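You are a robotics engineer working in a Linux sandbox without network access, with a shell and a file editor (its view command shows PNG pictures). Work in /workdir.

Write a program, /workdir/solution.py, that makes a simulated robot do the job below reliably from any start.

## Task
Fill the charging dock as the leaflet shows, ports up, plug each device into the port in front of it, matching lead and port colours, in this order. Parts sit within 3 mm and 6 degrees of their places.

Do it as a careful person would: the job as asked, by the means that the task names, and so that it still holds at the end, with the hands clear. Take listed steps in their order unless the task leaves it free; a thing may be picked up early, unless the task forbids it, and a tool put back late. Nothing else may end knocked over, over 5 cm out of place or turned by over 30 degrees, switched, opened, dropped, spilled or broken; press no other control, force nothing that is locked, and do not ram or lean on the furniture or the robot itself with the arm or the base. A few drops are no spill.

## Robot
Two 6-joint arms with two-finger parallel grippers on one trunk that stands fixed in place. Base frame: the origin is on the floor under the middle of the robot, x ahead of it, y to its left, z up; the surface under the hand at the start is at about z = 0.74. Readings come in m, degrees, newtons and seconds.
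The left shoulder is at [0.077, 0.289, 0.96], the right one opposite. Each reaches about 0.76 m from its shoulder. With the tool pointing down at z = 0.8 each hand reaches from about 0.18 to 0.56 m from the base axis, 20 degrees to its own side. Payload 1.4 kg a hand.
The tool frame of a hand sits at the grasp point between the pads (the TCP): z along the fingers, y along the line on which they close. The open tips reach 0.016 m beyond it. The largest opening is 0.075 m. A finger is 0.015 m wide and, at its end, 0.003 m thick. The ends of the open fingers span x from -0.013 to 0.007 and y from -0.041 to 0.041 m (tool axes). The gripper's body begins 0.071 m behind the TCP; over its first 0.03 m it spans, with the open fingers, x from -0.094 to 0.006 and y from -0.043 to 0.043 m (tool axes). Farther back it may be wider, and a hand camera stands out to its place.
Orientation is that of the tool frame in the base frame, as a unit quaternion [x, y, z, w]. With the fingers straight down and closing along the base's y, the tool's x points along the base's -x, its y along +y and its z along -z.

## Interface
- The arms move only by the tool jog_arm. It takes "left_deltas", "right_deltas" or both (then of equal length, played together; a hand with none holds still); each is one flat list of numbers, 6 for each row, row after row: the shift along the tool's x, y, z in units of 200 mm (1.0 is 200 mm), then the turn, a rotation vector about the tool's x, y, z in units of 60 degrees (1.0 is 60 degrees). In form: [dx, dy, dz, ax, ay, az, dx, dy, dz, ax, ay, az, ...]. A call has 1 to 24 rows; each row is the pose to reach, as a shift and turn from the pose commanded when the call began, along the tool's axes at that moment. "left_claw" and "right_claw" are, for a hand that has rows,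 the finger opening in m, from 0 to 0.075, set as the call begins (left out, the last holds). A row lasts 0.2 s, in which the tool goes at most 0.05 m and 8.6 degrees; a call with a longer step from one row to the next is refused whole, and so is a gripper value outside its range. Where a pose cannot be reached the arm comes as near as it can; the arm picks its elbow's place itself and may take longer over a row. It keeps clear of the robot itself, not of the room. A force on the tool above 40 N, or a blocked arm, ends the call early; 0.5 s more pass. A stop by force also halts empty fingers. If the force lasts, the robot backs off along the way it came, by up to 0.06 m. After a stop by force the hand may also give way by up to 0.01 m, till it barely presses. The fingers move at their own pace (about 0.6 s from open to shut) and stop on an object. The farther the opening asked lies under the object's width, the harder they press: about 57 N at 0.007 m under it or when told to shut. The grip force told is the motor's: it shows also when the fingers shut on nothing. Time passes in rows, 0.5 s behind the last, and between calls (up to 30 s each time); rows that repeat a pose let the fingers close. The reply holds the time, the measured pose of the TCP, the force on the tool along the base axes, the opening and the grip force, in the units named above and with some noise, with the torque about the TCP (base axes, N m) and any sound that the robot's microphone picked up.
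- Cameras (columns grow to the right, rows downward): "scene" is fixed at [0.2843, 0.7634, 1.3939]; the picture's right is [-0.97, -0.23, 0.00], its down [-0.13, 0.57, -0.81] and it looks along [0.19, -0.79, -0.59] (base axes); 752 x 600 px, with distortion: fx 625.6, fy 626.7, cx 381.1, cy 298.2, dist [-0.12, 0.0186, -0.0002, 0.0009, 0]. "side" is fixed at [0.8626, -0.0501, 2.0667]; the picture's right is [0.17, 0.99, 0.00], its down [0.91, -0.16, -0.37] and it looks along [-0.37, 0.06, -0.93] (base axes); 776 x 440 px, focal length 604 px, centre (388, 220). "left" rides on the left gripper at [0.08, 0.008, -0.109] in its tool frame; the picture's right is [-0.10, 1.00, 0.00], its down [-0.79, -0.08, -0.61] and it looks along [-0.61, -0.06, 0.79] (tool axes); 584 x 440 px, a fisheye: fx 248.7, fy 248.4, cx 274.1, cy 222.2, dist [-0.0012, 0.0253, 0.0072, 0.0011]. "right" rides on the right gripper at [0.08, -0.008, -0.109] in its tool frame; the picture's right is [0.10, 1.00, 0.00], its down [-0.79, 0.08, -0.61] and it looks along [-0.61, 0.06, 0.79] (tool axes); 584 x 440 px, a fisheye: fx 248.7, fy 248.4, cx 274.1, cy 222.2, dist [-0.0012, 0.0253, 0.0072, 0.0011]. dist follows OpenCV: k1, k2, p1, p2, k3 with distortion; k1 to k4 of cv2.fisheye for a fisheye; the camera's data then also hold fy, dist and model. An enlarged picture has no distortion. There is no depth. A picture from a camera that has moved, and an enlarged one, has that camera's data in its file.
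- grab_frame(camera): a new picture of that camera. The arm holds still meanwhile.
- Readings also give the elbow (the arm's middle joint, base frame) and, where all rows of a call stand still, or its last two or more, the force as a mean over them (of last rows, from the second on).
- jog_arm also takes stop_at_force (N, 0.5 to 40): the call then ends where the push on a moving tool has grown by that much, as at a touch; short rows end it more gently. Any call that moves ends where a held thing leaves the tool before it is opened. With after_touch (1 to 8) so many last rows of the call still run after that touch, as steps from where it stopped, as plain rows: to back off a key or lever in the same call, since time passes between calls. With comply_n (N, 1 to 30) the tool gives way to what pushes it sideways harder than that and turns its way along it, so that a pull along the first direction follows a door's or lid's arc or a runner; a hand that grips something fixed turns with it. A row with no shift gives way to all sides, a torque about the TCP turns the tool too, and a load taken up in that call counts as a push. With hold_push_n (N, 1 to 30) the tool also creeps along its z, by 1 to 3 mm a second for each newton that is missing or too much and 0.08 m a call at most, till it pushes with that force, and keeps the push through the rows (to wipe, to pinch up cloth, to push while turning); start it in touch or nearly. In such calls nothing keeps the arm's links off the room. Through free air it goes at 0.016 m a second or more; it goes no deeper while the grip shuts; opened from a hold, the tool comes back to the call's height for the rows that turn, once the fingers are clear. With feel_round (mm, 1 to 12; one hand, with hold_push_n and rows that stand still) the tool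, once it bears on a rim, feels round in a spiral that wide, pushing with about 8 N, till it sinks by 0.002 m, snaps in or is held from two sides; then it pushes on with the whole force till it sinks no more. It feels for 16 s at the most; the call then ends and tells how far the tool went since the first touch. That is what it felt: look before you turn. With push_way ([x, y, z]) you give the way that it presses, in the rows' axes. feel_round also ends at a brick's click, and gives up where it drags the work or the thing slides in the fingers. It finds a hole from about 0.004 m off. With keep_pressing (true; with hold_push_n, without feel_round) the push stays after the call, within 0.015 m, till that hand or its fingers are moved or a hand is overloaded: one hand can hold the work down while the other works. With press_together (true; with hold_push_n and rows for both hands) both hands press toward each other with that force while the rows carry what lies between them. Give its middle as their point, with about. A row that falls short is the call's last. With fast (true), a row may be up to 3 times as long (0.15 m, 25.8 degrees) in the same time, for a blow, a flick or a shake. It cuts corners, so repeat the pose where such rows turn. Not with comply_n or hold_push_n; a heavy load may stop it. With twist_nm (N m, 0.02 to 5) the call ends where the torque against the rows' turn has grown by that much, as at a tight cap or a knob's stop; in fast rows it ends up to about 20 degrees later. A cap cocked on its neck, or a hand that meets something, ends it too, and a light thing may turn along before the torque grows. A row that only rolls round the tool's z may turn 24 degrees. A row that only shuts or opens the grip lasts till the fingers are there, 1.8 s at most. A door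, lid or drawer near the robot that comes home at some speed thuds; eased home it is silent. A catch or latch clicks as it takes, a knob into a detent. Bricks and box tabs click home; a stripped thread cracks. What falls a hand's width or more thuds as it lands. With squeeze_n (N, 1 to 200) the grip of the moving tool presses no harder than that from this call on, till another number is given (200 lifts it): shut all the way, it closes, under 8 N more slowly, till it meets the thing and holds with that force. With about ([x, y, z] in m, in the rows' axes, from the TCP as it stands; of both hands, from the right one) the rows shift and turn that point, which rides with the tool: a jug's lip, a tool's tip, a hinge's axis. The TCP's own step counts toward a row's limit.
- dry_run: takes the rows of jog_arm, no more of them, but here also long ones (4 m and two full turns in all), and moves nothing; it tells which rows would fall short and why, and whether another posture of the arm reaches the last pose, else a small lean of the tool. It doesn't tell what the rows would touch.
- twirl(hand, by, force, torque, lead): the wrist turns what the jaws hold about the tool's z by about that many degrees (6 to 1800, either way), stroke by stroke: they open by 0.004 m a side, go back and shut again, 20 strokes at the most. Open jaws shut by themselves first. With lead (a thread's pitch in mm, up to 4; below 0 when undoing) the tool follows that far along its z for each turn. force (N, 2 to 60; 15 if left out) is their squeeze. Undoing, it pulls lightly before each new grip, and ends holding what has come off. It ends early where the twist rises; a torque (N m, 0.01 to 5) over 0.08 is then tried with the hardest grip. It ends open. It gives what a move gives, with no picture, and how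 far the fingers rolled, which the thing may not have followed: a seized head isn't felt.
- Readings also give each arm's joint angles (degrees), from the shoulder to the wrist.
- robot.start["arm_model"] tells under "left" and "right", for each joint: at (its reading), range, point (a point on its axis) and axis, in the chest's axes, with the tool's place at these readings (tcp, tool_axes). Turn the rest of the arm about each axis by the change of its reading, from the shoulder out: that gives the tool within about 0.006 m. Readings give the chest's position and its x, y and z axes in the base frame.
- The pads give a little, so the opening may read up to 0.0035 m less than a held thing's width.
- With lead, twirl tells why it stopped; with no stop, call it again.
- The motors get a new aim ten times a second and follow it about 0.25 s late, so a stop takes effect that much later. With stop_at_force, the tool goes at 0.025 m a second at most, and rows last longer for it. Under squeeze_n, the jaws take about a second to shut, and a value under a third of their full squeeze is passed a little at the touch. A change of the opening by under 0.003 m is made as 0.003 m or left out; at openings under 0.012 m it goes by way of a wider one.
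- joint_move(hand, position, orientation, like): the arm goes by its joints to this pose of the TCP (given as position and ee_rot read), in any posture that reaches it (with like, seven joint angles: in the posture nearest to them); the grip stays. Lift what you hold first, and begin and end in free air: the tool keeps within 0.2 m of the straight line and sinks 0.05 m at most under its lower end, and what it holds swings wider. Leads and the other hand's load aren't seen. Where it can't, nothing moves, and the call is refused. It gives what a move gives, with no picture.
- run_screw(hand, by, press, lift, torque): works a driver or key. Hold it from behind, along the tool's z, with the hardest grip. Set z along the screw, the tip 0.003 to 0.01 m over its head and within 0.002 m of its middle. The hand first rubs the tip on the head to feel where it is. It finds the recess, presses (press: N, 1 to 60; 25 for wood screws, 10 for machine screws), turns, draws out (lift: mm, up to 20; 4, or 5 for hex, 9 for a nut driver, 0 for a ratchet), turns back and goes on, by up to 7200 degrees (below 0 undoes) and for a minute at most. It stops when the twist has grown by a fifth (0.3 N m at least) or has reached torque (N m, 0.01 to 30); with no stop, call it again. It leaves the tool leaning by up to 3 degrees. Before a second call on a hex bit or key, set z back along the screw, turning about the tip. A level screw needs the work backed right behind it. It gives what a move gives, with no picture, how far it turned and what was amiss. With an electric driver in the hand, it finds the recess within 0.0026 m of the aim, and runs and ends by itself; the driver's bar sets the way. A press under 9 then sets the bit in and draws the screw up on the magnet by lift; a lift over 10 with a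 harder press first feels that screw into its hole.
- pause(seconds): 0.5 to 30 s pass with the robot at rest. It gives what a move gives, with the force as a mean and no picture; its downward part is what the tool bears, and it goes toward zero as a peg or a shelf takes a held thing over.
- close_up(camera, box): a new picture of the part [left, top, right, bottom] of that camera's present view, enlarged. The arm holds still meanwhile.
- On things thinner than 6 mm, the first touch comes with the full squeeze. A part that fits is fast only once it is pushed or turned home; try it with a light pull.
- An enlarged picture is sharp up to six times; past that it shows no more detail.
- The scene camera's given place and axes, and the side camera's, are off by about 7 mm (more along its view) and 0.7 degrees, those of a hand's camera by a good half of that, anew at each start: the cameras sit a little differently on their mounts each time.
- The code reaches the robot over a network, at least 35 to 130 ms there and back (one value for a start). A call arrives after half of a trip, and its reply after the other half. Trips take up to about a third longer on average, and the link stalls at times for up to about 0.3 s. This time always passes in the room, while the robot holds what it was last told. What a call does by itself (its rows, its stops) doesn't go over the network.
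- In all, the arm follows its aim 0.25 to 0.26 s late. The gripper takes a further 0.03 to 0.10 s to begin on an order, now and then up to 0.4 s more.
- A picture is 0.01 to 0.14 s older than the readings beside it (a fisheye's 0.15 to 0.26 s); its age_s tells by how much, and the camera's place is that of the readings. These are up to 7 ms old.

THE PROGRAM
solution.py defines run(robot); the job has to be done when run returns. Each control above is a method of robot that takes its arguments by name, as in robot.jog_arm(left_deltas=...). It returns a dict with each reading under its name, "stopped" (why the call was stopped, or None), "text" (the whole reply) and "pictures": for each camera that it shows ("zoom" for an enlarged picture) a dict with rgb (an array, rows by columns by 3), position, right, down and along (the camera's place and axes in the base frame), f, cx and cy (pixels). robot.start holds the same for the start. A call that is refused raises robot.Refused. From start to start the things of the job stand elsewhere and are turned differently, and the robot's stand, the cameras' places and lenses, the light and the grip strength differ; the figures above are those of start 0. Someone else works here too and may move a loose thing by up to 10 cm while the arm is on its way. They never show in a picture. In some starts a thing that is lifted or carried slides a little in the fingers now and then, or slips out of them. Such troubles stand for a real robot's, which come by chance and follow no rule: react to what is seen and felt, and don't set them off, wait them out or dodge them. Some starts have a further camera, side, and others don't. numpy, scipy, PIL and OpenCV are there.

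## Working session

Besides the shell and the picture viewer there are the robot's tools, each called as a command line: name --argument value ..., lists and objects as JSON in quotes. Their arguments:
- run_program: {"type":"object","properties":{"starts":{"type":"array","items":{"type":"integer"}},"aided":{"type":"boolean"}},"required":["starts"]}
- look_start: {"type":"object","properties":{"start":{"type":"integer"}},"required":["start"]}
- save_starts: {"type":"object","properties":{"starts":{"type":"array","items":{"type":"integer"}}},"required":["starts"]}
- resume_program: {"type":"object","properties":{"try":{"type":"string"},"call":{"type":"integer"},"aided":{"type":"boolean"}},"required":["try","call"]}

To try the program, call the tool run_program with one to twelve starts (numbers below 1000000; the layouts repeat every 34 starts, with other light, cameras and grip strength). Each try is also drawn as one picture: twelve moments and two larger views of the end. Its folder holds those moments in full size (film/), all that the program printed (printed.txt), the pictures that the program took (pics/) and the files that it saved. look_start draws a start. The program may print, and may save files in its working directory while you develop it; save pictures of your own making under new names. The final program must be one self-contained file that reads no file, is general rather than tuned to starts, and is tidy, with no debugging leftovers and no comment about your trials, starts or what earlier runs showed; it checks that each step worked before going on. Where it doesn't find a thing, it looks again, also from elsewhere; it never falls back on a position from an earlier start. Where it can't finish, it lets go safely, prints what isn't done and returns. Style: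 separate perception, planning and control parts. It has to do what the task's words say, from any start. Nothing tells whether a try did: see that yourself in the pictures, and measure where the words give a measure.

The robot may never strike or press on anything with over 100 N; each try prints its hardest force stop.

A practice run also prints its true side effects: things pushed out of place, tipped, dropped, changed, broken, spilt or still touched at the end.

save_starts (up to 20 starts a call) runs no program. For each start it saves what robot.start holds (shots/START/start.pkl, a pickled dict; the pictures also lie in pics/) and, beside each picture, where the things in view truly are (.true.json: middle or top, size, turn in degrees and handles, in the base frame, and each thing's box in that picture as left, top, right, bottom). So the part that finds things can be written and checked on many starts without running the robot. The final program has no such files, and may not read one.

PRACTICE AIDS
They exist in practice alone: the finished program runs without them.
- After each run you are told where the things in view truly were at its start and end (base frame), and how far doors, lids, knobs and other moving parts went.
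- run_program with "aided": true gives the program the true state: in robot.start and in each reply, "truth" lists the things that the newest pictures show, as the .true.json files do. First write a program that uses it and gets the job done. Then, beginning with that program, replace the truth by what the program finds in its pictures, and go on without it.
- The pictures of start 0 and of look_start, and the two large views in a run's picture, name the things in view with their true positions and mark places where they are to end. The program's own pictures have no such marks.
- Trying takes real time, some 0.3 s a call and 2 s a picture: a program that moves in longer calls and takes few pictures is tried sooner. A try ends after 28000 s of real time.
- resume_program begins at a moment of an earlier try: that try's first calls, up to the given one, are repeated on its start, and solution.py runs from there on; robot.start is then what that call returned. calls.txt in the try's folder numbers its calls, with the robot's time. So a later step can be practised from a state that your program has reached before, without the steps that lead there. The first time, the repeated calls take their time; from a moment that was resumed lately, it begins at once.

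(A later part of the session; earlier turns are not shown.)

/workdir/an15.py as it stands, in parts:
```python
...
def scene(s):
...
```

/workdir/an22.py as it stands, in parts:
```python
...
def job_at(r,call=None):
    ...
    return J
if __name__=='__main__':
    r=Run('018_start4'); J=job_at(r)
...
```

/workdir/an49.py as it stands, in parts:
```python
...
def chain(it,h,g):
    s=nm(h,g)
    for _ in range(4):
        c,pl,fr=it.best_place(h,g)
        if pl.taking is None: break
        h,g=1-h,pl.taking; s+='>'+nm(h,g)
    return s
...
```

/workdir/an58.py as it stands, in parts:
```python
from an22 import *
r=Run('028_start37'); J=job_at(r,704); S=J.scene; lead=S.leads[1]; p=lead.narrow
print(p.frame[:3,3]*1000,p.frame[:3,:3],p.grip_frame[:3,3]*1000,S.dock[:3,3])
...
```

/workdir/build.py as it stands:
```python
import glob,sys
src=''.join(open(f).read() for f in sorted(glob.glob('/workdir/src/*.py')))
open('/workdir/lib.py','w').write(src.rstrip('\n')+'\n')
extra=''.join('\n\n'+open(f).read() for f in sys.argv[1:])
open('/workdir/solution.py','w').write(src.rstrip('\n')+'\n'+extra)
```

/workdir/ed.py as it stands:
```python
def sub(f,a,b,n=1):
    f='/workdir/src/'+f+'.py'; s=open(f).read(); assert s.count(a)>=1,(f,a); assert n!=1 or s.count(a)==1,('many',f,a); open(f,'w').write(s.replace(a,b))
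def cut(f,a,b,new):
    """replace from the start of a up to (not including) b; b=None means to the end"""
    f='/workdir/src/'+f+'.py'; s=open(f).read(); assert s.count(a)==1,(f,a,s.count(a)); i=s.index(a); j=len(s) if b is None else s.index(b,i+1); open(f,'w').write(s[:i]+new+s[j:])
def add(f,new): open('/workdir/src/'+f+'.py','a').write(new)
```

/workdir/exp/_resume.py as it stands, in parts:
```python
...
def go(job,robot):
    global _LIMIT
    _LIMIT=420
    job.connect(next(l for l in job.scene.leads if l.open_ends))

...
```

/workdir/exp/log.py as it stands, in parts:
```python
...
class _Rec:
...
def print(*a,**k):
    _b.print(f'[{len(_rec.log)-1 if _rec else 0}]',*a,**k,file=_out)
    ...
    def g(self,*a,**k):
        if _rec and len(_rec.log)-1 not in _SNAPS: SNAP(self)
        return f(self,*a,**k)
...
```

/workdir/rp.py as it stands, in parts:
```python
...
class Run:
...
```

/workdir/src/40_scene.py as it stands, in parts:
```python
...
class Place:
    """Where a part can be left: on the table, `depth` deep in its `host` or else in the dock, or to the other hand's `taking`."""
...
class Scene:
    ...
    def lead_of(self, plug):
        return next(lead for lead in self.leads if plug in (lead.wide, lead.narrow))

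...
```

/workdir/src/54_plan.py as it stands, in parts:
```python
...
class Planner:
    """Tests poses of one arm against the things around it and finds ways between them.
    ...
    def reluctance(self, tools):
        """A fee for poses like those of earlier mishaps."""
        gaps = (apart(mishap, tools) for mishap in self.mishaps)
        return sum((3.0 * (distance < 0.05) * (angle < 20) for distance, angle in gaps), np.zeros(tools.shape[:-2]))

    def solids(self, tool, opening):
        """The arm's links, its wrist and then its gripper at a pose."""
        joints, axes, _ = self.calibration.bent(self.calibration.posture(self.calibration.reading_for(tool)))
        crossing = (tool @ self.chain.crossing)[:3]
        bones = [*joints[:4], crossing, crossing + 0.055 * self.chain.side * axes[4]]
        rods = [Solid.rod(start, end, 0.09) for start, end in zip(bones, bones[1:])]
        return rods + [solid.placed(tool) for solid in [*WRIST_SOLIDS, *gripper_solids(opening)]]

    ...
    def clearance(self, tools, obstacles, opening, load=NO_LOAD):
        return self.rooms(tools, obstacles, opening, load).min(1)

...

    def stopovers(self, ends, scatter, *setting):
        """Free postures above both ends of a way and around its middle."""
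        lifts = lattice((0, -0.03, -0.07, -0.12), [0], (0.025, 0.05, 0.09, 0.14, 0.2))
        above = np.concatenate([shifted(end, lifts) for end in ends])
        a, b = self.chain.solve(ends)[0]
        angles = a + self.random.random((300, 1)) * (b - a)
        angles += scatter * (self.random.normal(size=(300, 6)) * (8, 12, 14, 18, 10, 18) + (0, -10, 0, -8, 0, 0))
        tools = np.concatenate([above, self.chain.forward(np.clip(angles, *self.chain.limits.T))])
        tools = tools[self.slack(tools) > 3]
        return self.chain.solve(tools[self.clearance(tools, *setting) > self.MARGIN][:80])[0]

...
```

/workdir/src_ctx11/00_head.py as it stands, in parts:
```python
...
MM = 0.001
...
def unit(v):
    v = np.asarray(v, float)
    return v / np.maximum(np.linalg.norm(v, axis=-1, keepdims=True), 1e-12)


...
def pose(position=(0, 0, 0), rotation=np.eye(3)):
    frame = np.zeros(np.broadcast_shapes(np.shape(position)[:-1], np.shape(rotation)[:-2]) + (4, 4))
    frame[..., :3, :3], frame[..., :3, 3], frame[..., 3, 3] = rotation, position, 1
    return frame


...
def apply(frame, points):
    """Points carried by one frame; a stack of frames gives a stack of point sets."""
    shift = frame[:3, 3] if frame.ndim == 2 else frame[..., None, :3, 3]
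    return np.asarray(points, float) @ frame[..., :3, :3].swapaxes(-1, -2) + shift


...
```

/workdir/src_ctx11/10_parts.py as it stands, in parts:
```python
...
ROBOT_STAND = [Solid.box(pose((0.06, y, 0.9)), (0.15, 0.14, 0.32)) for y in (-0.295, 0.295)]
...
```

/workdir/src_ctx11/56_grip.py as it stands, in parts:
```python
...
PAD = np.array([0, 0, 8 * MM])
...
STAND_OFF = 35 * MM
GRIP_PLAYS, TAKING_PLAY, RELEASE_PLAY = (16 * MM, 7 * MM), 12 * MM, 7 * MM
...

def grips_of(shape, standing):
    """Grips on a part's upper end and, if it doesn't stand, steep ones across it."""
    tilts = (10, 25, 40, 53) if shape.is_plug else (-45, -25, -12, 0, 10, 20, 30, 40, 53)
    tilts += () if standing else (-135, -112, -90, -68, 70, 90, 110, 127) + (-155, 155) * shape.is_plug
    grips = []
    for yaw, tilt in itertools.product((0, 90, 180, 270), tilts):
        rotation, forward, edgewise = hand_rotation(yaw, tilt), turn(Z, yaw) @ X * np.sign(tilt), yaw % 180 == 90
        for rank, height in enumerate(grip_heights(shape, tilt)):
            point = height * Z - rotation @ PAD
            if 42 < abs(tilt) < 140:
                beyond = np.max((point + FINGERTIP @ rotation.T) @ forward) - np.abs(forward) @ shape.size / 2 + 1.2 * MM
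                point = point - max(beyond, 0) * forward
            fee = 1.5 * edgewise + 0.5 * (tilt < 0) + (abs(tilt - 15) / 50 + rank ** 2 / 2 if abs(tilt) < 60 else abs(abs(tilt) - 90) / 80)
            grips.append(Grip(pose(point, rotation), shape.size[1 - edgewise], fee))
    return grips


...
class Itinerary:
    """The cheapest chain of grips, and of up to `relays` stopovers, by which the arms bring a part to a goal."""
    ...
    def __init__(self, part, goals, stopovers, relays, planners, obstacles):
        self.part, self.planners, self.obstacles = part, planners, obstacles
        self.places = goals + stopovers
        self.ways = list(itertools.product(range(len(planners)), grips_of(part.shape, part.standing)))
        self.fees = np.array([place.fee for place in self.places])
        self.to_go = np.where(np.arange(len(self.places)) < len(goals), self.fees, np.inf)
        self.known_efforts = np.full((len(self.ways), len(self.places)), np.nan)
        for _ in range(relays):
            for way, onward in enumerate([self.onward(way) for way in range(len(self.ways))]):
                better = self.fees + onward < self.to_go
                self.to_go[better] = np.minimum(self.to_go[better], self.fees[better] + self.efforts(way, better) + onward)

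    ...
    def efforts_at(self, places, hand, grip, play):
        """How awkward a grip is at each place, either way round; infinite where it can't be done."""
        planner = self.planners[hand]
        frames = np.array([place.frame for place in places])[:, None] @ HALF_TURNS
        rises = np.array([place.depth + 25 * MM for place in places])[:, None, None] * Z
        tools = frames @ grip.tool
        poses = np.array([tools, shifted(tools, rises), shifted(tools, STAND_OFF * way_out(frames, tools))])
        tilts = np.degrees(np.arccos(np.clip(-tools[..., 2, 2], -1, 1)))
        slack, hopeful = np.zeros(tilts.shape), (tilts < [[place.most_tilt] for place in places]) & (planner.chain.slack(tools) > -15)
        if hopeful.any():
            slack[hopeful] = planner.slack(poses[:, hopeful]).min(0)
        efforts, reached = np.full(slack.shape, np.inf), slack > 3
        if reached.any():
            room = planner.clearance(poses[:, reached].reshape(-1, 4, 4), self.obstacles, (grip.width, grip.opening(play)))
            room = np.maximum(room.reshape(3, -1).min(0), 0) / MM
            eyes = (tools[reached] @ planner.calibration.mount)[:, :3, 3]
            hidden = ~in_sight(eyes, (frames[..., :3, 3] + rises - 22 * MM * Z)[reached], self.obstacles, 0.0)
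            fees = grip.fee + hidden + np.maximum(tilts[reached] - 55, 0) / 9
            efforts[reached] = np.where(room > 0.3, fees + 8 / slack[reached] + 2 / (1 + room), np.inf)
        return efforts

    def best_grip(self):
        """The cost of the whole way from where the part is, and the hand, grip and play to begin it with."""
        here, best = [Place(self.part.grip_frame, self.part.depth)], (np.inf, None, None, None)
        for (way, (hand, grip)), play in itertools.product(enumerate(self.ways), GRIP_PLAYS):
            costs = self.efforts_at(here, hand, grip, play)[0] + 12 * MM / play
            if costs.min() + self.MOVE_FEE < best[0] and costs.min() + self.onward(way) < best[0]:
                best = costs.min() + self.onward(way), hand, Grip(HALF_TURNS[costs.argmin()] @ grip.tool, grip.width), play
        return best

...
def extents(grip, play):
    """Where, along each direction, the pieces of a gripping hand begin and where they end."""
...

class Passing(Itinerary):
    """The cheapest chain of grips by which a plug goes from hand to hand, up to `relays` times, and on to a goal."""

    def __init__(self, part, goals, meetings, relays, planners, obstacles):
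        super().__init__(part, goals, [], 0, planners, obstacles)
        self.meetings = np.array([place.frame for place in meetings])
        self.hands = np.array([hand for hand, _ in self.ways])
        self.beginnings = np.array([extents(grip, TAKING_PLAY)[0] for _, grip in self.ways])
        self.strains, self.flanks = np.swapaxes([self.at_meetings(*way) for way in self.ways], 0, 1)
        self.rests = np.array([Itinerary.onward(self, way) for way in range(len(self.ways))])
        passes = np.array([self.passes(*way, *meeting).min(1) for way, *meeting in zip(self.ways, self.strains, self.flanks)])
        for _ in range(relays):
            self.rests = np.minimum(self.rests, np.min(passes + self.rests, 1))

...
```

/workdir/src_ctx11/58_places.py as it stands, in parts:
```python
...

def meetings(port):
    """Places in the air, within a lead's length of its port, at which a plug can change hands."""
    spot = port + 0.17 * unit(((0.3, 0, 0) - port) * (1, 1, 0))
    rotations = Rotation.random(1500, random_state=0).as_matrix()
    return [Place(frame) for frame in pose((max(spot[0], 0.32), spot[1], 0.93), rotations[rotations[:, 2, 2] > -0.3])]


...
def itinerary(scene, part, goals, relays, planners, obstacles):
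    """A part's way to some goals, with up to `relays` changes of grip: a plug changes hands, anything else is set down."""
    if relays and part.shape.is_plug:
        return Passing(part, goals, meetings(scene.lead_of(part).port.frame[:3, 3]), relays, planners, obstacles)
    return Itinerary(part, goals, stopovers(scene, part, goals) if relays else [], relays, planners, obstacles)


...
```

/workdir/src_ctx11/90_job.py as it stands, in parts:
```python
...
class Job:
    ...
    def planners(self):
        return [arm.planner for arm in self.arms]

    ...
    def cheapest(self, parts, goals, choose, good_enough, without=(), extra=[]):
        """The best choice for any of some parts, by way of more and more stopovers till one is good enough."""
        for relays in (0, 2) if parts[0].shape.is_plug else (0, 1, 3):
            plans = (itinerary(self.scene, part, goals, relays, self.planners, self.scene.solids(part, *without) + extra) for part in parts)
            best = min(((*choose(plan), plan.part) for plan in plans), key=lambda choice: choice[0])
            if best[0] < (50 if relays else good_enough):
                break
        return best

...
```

View /workdir/pics/a.png

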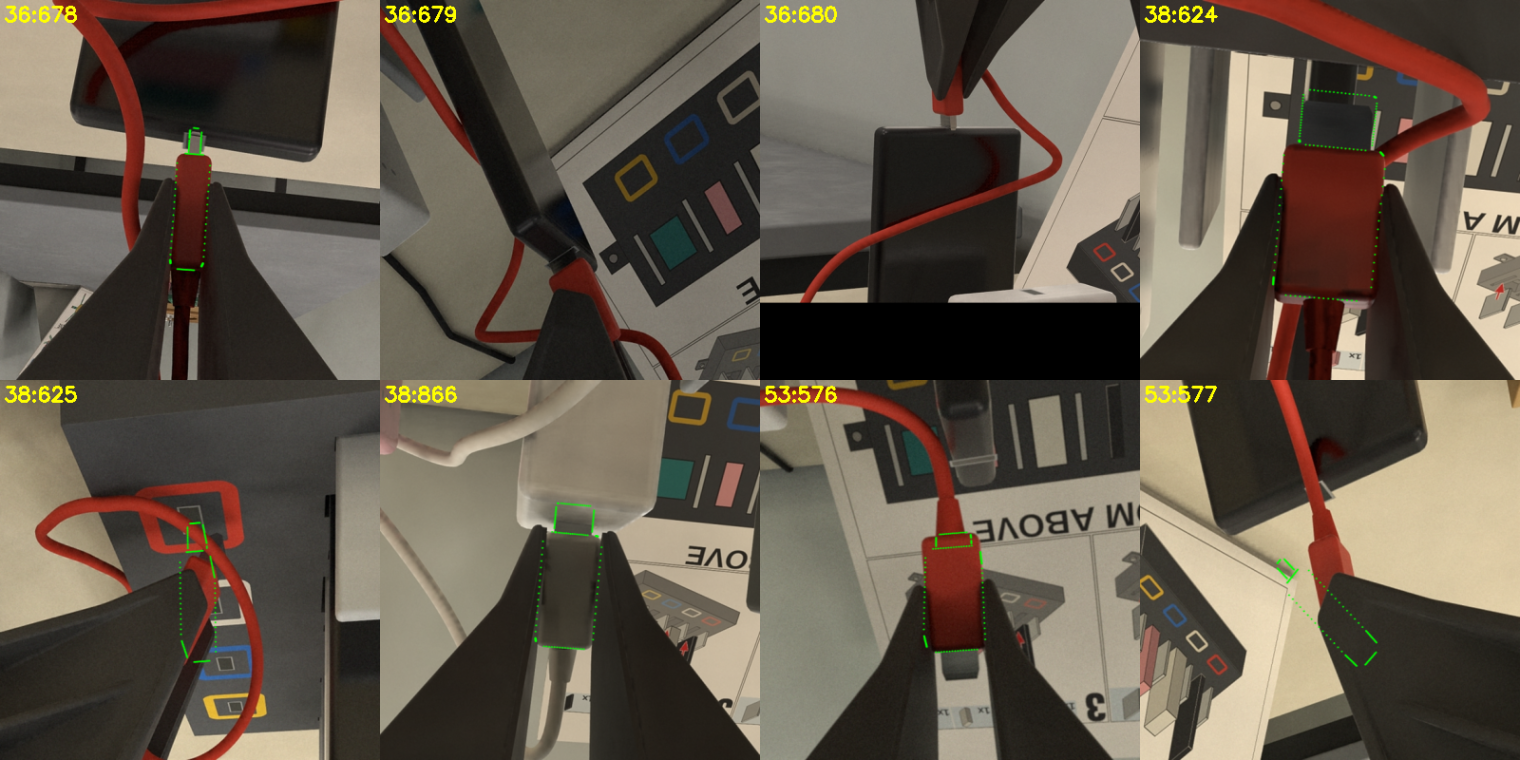

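```bash
cd /workdir && cat > e2.py <<'E'
from ed import *
# --- grips
sub('56_grip','''def grips_of(shape, standing):
    """Grips on a part's upper end and, if it doesn't stand, steep ones across it."""''','''def grips_of(shape, standing, in_air=False):
    """Grips on a part's upper end and, if it doesn't stand, steep ones across it, which reach past it only in the air."""''')
sub('56_grip','''            if 42 < abs(tilt) < 140:''','''            if 42 < abs(tilt) < 140 and not in_air:''')
sub('56_grip','''        self.ways = list(itertools.product(range(len(planners)), grips_of(part.shape, part.standing)))
        self.fees''','''        self.ways = self.picks = list(itertools.product(range(len(planners)), grips_of(part.shape, part.standing)))
        self.fees''')
sub('56_grip','''np.maximum(tilts[reached] - 55, 0) / 9
''','''np.maximum(tilts[reached] - 55, 0) / 9 + planner.reluctance(tools[reached])
''')
sub('56_grip','''itertools.product(enumerate(self.ways), GRIP_PLAYS)''','''itertools.product(enumerate(self.picks), GRIP_PLAYS)''')
cut('56_grip','''        self.meetings = np.array(''',None,'''        self.ways = list(itertools.product(range(len(planners)), grips_of(part.shape, part.standing, in_air=True)))
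        self.meetings, self.tolls = np.array([place.frame for place in meetings]), np.array([place.fee for place in meetings])
        self.hands = np.array([hand for hand, _ in self.ways])
        self.beginnings = np.array([extents(grip, TAKING_PLAY)[0] for _, grip in self.ways])
        self.strains, self.flanks = np.swapaxes([self.at_meetings(*way) for way in self.ways], 0, 1)
        self.rests = np.array([Itinerary.onward(self, way) for way in range(len(self.ways))])
        passes = np.array([self.passes(*way, *meeting).min(1) for way, *meeting in zip(self.picks, self.strains, self.flanks)])
        for _ in range(relays):
            self.rests = np.minimum(self.rests, np.min(passes + self.rests, 1))

    def onward(self, way):
        return self.rests[way]

    def at_meetings(self, hand, grip, least_slack=8):
        """How awkward a hand and grip are at each meeting, and how far the wrist keeps to its own side there."""
        planner, tools = self.planners[hand], self.meetings @ grip.tool
        flanks = planner.chain.side * ((tools @ planner.chain.crossing)[:, 1] - tools[:, 1, 3])
        strains = np.full(len(tools), np.inf)
        hopeful = (flanks > 0) & (tools[:, 2, 2] < 0.1) & (planner.chain.slack(tools) > 0)
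        if hopeful.any():
            tools = tools[hopeful]
            slack = np.minimum(planner.slack(tools), planner.slack(tools @ pose(-STAND_OFF * Z)) + 2)
            usable = (slack > least_slack) & (planner.clearance(tools, self.obstacles, grip.width) > Planner.MARGIN)
            strains[hopeful] = np.where(usable, 15 / slack + planner.reluctance(tools) / 3, np.inf)
        return strains, flanks

    def passes(self, hand, grip, strains, flanks, least_room=2):
        """The cost of passing the plug from a hand and grip to each way, at each meeting."""
        others, fees = self.hands != hand, np.full(len(self.ways), np.inf)
        room = np.min([(self.beginnings[others] - end).max(-1).min(-1) for end in extents(grip, RELEASE_PLAY)[1]], 0) / MM
        fees[others] = np.where(room > least_room, self.MOVE_FEE + 8 / np.maximum(room, 1), np.inf)
        return fees[:, None] + strains + self.tolls + np.where(flanks + self.flanks > 0.17, self.strains, np.inf)

    def best_place(self, hand, grip):
        """As a grip never turns out quite as planned, this puts up with less room than the plan did."""
        costs = self.passes(hand, grip, *self.at_meetings(hand, grip, 4), -0.5) + self.rests[:, None] - self.MOVE_FEE
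        direct = super().best_place(hand, grip)
        for way, meeting in zip(*np.unravel_index(np.argsort(costs, None)[:min(np.sum(costs < direct[0]), 200)], costs.shape)):
            frame, taking = self.meetings[meeting], self.ways[way][1]
            arms = (self.planners[hand], frame @ grip.tool), (self.planners[1 - hand], frame @ taking.tool)
            if all(planner.clearance(tool[None], other.solids(other_tool, 0.0)[:5], 0.0)[0] > Planner.MARGIN
                   for (planner, tool), (other, other_tool) in (arms, arms[::-1])):
                return costs[way, meeting], Place(frame, taking=taking), frame
        return direct
''')
cut('58_places','''def meetings(port)''','''def stopovers''','''def meetings(lead):
    """Places in the air, near a lead's port, at which a plug can change hands: best with its tail toward the rest of the lead."""
    port = lead.port.frame[:3, 3]
    spot = port + 0.15 * unit(((0.3, 0, 0) - port) * (1, 1, 0))
    spot = np.array([max(spot[0], 0.32), spot[1], 0.93])
    homeward = unit((lead.waiting_spot if len(lead.loose_plugs) > 1 else port) - spot)
    rotations = Rotation.random(1500, random_state=0).as_matrix()
    return [Place(frame, fee=1.5 * max(-frame[:3, 2] @ homeward, 0) ** 2) for frame in pose(spot, rotations[rotations[:, 2, 2] > -0.3])]


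''')
sub('58_places','meetings(scene.lead_of(part).port.frame[:3, 3])','meetings(scene.lead_of(part))')
E
python3 e2.py; python3 build.py exp/log.py; cat > an60.py <<'E'
from an22 import *
def fix(J):
    J.scene.stand=ROBOT_STAND
    for a in J.arms: a.planner.mishaps=[]
    return J
def nm(g): 
    return f"t{np.degrees(np.arccos(-g.tool[2,2])):.0f} h{apply(g.tool,PAD)[2]*1000:.0f} w{g.width*1000:.0f}"
if __name__=='__main__':
  for x in sys.argv[1:]:
    s,c=x.split(':'); r=Run('028_start'+s); J=fix(job_at(r,int(c))); S=J.scene; H=J.hands.hold
    goal=dict(S.lead_of(H.part).ends)[H.part]; t=time.time()
    choose=lambda plan: plan.best_place(J.arms.index(H.arm),H.grip)
    cost,place,frame,_=J.cheapest([H.part],[goal],choose,9)
    print(x,H.arm.name,nm(H.grip),round(cost,1),frame[:3,3]*1000,frame[:3,2],place.taking and nm(place.taking),round(time.time()-t))
E
python3 an60.py 41:1236 41:1263 41:1395 51:464 53:1243 38:575 45:546 48:567 47:927
```

```text
41:1236 right t90 h33 w13 inf [ 491.44 -216.1   839.5 ] [0. 0. 1.] None 11
41:1263 right t90 h32 w13 inf [ 491.94 -215.33  839.66] [0. 0. 1.] None 11
41:1395 right t110 h30 w13 21.9 [ 359.37 -133.56  930.  ] [ 0.87 -0.47 -0.17] t155 h7 w8 12
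51:464 right t70 h6 w13 inf [497.7   20.92 871.5 ] [0. 0. 1.] None 10
53:1243 right t90 h27 w13 19.4 [345.48 -71.95 930.  ] [ 0.87 -0.47 -0.17] t155 h7 w8 13
38:575 right t70 h6 w17 inf [425.1  -28.93 767.3 ] [0. 0. 1.] None 10
45:546 right t127 h5 w8 9.1 [320.     1.67 930.  ] [0.33 0.7  0.63] t25 h29 w13 9
48:567 right t127 h4 w8 9.1 [320.     0.83 930.  ] [0.56 0.7  0.43] t40 h29 w13 10
47:927 right t90 h4 w13 12.1 [326.15 -23.65 930.  ] [0.31 0.43 0.85] t53 h29 w13 10
```

```bash
cd /workdir && cat > an61.py <<'E'
from an60 import *
for x in sys.argv[1:]:
    s,c=x.split(':'); r=Run('028_start'+s); J=fix(job_at(r,int(c))); S=J.scene; H=J.hands.hold
    goal=dict(S.lead_of(H.part).ends)[H.part]; hand=J.arms.index(H.arm)
    P=itinerary(S,H.part,[goal],2,J.planners,S.solids(H.part)); grip=H.grip
    st,fl=P.at_meetings(hand,grip,4); others=P.hands!=hand
    room = np.min([(P.beginnings[others] - end).max(-1).min(-1) for end in extents(grip, RELEASE_PLAY)[1]], 0) / MM
    ps=P.passes(hand,grip,st,fl,-9); print(x,nm(grip),grip.tool[:3,0],np.isfinite(st).sum(),np.isfinite(ps+P.rests[:,None]).sum())
    seen=set()
    for k,w in enumerate(np.flatnonzero(others)):
        g=P.ways[w][1]; key=nm(g)+str(g.tool[2,0]>0)
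        if room[k]>-4 and key not in seen and (np.isfinite(P.rests[w])): seen.add(key); print('   ',key,'room',room[k].round(1),'meet',np.isfinite(P.strains[w]).sum(),np.isfinite(ps[w]).sum(),'rest',P.rests[w].round(1))
E
python3 an61.py 41:1236 51:464
```

```text
41:1236 t90 h33 w13 [ 0. -0.  1.] 53 42
    t112 h8 w13True room 1.3 meet 34 0 rest 17.2
    t90 h8 w13True room 1.1 meet 46 0 rest 13.7
    t68 h8 w13True room 2.3 meet 75 0 rest 13.2
    t155 h7 w13True room 3.4 meet 22 0 rest 15.4
    t155 h7 w8True room -3.5 meet 28 0 rest 14.6
    t155 h7 w8False room -3.2 meet 66 0 rest 13.5
    t90 h5 w13False room 4.6 meet 118 0 rest 14.5
    t110 h5 w13False room 4.6 meet 104 0 rest 11.4
    t127 h5 w13False room 5.3 meet 105 0 rest 11.6
    t155 h7 w13False room 3.1 meet 84 0 rest 13.2
51:464 t70 h6 w13 [-0.34  0.   -0.94] 101 135
    t68 h32 w13True room -3.1 meet 62 0 rest 20.7
```

```bash
cd /workdir && cat > e3.py <<'E'
from ed import *
sub('56_grip','(tools[:, 2, 2] < 0.1)','(tools[:, 2, 2] < 0.3)')
sub('56_grip','15 / slack + planner.reluctance(tools) / 3','15 / slack + 4 * np.maximum(tools[:, 2, 2], 0) + planner.reluctance(tools) / 3')
sub('56_grip','''        passes = np.array([self.passes(*way, *meeting).min(1) for way, *meeting in zip(self.picks, self.strains, self.flanks)])
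''','''        passes = (self.passes(*way, *meeting) for way, *meeting in zip(self.picks, self.strains, self.flanks))
        third_best = np.array([np.partition(costs, 2)[:, 2].copy() for costs in passes])
''')
sub('56_grip','np.min(passes + self.rests, 1)','np.min(third_best + self.rests, 1)')
sub('58_places','def meetings(lead):','def meetings(lead, count):')
sub('58_places','Rotation.random(1500,','Rotation.random(count,')
sub('58_places','meetings(scene.lead_of(part))','meetings(scene.lead_of(part), 2000 if relays < 3 else 6000)')
sub('90_job','for relays in (0, 2) if','for relays in (0, 2, 3) if')
E
python3 e3.py; python3 build.py exp/log.py; python3 an60.py 41:1236 41:1263 41:1395 51:464 53:1243 38:575 45:546 48:567 47:927 & cat > an62.py <<'E'
from an60 import *
import re
for x in sys.argv[1:]:
    s,c=x.split(':'); r=Run('028_start'+s); J=fix(job_at(r,int(c))); S=J.scene
    l=[l for l in open(r.d+'/out.txt') if l.startswith(f'[{c}] PICK')][0]
    p=next(p for p in S.plugs if p.shape.name in l); goal=dict(S.lead_of(p).ends)[p]; t=time.time()
    cost,hand,grip,play,_=J.cheapest([p],[goal],Itinerary.best_grip,11)
    print(x,l.split('plug')[1][:12],(p.middle*1000).round(),p.frame[:3,2],p.frame[2,0].round(1),'->',round(cost,1),hand,grip and nm(grip),play,round(time.time()-t))
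E
python3 an62.py 41:1228 41:1255 41:1387 51:456 53:1230 38:566 41:1417 48:1512 50:1230 45:537 47:729; wait
```

```text
41:1228  25.1 right  [ 384. -339.  744.] [0.11 0.99 0.  ] -1.0 -> inf None None None 61
41:1255  24.9 right  [ 324. -229.  746.] [-0.99  0.15  0.  ] 0.9 -> inf None None None 58
41:1387  21.8 right  [ 339. -229.  753.] [ 0.66  0.71 -0.23] 0.7 -> 23.8 1 t110 h28 w13 0.016 16
51:456  16.0 right  [257. -61. 744.] [ 1.   -0.04  0.  ] -1.0 -> 22.0 0 t70 h28 w13 0.016 15
53:1230  25.0 right  [ 420. -264.  759.] [0.41 0.61 0.68] 0.2 -> 26.5 1 t90 h28 w8 0.007 18
38:566  17.2 right  [ 249. -145.  744.] [0.86 0.51 0.  ] -1.0 -> 23.5 1 t70 h30 w17 0.007 14
41:1417  21.1 right  [ 352. -359.  744.] [0.28 0.96 0.  ] -1.0 -> 21.3 1 t90 h28 w13 0.016 17
48:1512  20.3 right  [ 371. -255.  752.] [0.59 0.69 0.42] -0.1 -> 20.6 1 t70 h28 w8 0.016 18
50:1230  19.8 right  [ 398. -266.  751.] [0.4  0.8  0.45] -0.9 -> 20.8 1 t90 h28 w13 0.016 18
45:537  16.8 right  [335.  35. 746.] [0.52 0.86 0.  ] -0.0 -> 16.8 1 t127 h5 w8 0.016 15
47:729  16.0 left [ [ 253. -209.  744.] [0.78 0.62 0.  ] -1.0 -> 16.3 0 t68 h11 w17 0.016 17
41:1236 right t90 h33 w13 20.6 [347.58 -84.09 930.  ] [ 0.11 -0.95 -0.3 ] t155 h7 w13 58
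41:1263 right t90 h32 w13 20.7 [347.58 -84.09 930.  ] [ 0.11 -0.95 -0.3 ] t155 h7 w13 57
41:1395 right t110 h30 w13 22.2 [ 359.37 -133.56  930.  ] [ 0.87 -0.47 -0.17] t155 h7 w8 15
51:464 right t70 h6 w13 inf [497.7   20.92 871.5 ] [0. 0. 1.] None 50
53:1243 right t90 h27 w13 19.7 [345.48 -71.95 930.  ] [ 0.87 -0.47 -0.17] t155 h7 w8 16
38:575 right t70 h6 w17 inf [425.1  -28.93 767.3 ] [0. 0. 1.] None 48
45:546 right t127 h5 w8 9.1 [320.     1.67 930.  ] [0.33 0.7  0.63] t25 h29 w13 14
48:567 right t127 h4 w8 9.1 [320.     0.83 930.  ] [0.56 0.7  0.43] t40 h29 w13 13
47:927 right t90 h4 w13 11.7 [326.15 -23.65 930.  ] [0.36 0.03 0.93] t53 h29 w13 13
```

```bash
cd /workdir && cat > e3.py <<'E'
from ed import *
sub('56_grip','''            if 42 < abs(tilt) < 140 and not in_air:''','''            if 42 < abs(tilt) < 140:''')
sub('56_grip','''point = point - max(beyond, 0) * forward
''','''point = point - max(beyond, 0) * forward + in_air * 2.5 * MM * rotation[:, 2]
''')
E
python3 e3.py; python3 build.py exp/log.py; python3 an60.py 41:1236 41:1395 51:464 38:575 45:546 47:927 37:505 52:811 & python3 an62.py 41:1228 41:1255 51:456 38:566 47:918 37:497; wait
```

```text
41:1228  25.1 right  [ 384. -339.  744.] [0.11 0.99 0.  ] -1.0 -> inf None None None 63
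41:1255  24.9 right  [ 324. -229.  746.] [-0.99  0.15  0.  ] 0.9 -> inf None None None 58
51:456  16.0 right  [257. -61. 744.] [ 1.   -0.04  0.  ] -1.0 -> 22.5 0 t70 h28 w13 0.016 13
38:566  17.2 right  [ 249. -145.  744.] [0.86 0.51 0.  ] -1.0 -> 23.8 1 t70 h30 w17 0.007 13
47:918  14.0 right  [ 301. -256.  749.] [ 0.81  0.59 -0.01] 0.8 -> 15.9 1 t90 h5 w13 0.016 14
37:497  13.6 right  [ 366. -115.  752.] [0.77 0.47 0.42] -0.9 -> 14.1 1 t110 h5 w13 0.016 13
41:1236 right t90 h33 w13 20.6 [347.58 -84.09 930.  ] [ 0.11 -0.95 -0.3 ] t155 h7 w13 59
41:1395 right t110 h30 w13 22.2 [ 359.37 -133.56  930.  ] [ 0.87 -0.47 -0.17] t155 h7 w8 16
51:464 right t70 h6 w13 31.5 [320.    -3.26 930.  ] [-0.17  0.15  0.97] t68 h31 w13 48
38:575 right t70 h6 w17 32.9 [320.     4.87 930.  ] [-0.17  0.15  0.97] t68 h33 w17 43
45:546 right t127 h5 w8 9.1 [320.     1.67 930.  ] [0.33 0.7  0.63] t25 h29 w13 12
47:927 right t90 h4 w13 10.3 [326.15 -23.65 930.  ] [0.36 0.03 0.93] t53 h25 w13 12Traceback (most recent call last):
  File "/workdir/an60.py", line 11, in <module>
    goal=dict(S.lead_of(H.part).ends)[H.part]; t=time.time()
                        ^^^^^^
AttributeError: 'NoneType' object has no attribute 'part'
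```

```bash
cd /workdir && cat > e3.py <<'E'
from ed import *
sub('56_grip',''' + in_air * 2.5 * MM * rotation[:, 2]''','')
sub('56_grip','''def grips_of(shape, standing, in_air=False):
    """Grips on a part's upper end and, if it doesn't stand, steep ones across it, which reach past it only in the air."""''','''def grips_of(shape, standing):
    """Grips on a part's upper end and, if it doesn't stand, steep ones across it."""''')
sub('56_grip','self.ways = self.picks = ','self.ways = ')
sub('56_grip','enumerate(self.picks)','enumerate(self.ways)')
sub('56_grip','''        self.ways = list(itertools.product(range(len(planners)), grips_of(part.shape, part.standing, in_air=True)))
''','')
cut('56_grip','''        self.rests = np.array([Itinerary''','''    def onward(self, way):
        return self.rests''','''        self.rests = self.directs = np.array([Itinerary.onward(self, way) for way in range(len(self.ways))])
        passes = (self.passes(*way, *meeting) for way, *meeting in zip(self.ways, self.strains, self.flanks))
        fewest = np.array([np.sort(np.partition(costs, 2)[:, :3]) for costs in passes])
        for _ in range(relays):
            self.rests = np.minimum(self.rests, np.min(np.minimum(fewest[..., 2], fewest[..., 0] + 5) + self.rests, 1))

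''')
cut('56_grip','''    def passes(self''','''    def best_place(self, hand, grip):
        """As a grip''','''    def passes(self, hand, grip, strains, flanks, least_room=2):
        """The cost of passing the plug from a hand and grip to each way, at each meeting."""
        others, fees = self.hands != hand, np.full(len(self.ways), np.inf)
        room = room_between(self.beginnings[others], grip) / MM
        fees[others] = np.where(room > least_room, self.MOVE_FEE + 8 / np.maximum(room, 1), np.inf)
        return fees[:, None] + strains + self.tolls + np.where(flanks + self.flanks > 0.17, self.strains, np.inf)

    def deepened(self, way, giving):
        """A way's grip, farther onto the plug as long as there is room and no other hand has to take over from it."""
        grip = self.ways[way][1]
        for deeper in (replace(grip, tool=grip.tool @ pose(advance * MM * Z)) for advance in (3, 2, 1)):
            if self.rests[way] == self.directs[way] and room_between(extents(deeper, TAKING_PLAY)[0], giving) > 3 * MM:
                return deeper
        return grip

''')
sub('56_grip','Place(frame, taking=taking), frame','Place(frame, taking=self.deepened(way, grip)), frame')
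sub('56_grip','''class Passing(''','''def room_between(beginnings, giving):
    """How far a taking hand, given by where its pieces begin, stays from the hand that lets go."""
    return np.min([(beginnings - end).max(-1).min(-1) for end in extents(giving, RELEASE_PLAY)[1]], 0)


class Passing(''')
sub('58_places','2000 if relays','1500 if relays')
E
python3 e3.py; python3 build.py exp/log.py; python3 an60.py 41:1236 41:1395 51:464 38:575 45:546 47:927 & python3 an62.py 41:1228 41:1255 51:456 38:566 47:918 37:497; wait
```

```text
41:1236 right t90 h33 w13 26.1 [347.58 -84.09 930.  ] [0.12 0.33 0.94] t70 h5 w13 11
41:1395 right t110 h30 w13 22.5 [ 359.37 -133.56  930.  ] [ 0.87 -0.47 -0.17] t155 h7 w8 11
51:464 right t70 h6 w13 15.1 [320.    -3.26 930.  ] [0.53 0.14 0.84] t53 h26 w13 9
38:575 right t70 h6 w17 14.5 [320.     4.87 930.  ] [-0.42  0.06  0.91] t53 h31 w17 9
45:546 right t127 h5 w8 9.1 [320.     1.67 930.  ] [0.33 0.7  0.63] t25 h28 w13 10
47:927 right t90 h4 w13 9.3 [326.15 -23.65 930.  ] [0.31 0.43 0.85] t53 h25 w13 11
41:1228  25.1 right  [ 384. -339.  744.] [0.11 0.99 0.  ] -1.0 -> 32.8 1 t90 h32 w13 0.016 12
41:1255  24.9 right  [ 324. -229.  746.] [-0.99  0.15  0.  ] 0.9 -> 32.6 1 t90 h32 w13 0.016 12
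51:456  16.0 right  [257. -61. 744.] [ 1.   -0.04  0.  ] -1.0 -> 17.1 0 t70 h5 w13 0.016 11
38:566  17.2 right  [ 249. -145.  744.] [0.86 0.51 0.  ] -1.0 -> 17.9 1 t70 h7 w17 0.016 11
47:918  14.0 right  [ 301. -256.  749.] [ 0.81  0.59 -0.01] 0.8 -> 15.1 1 t90 h5 w13 0.016 12
37:497  13.6 right  [ 366. -115.  752.] [0.77 0.47 0.42] -0.9 -> 14.2 1 t110 h5 w13 0.016 11
```

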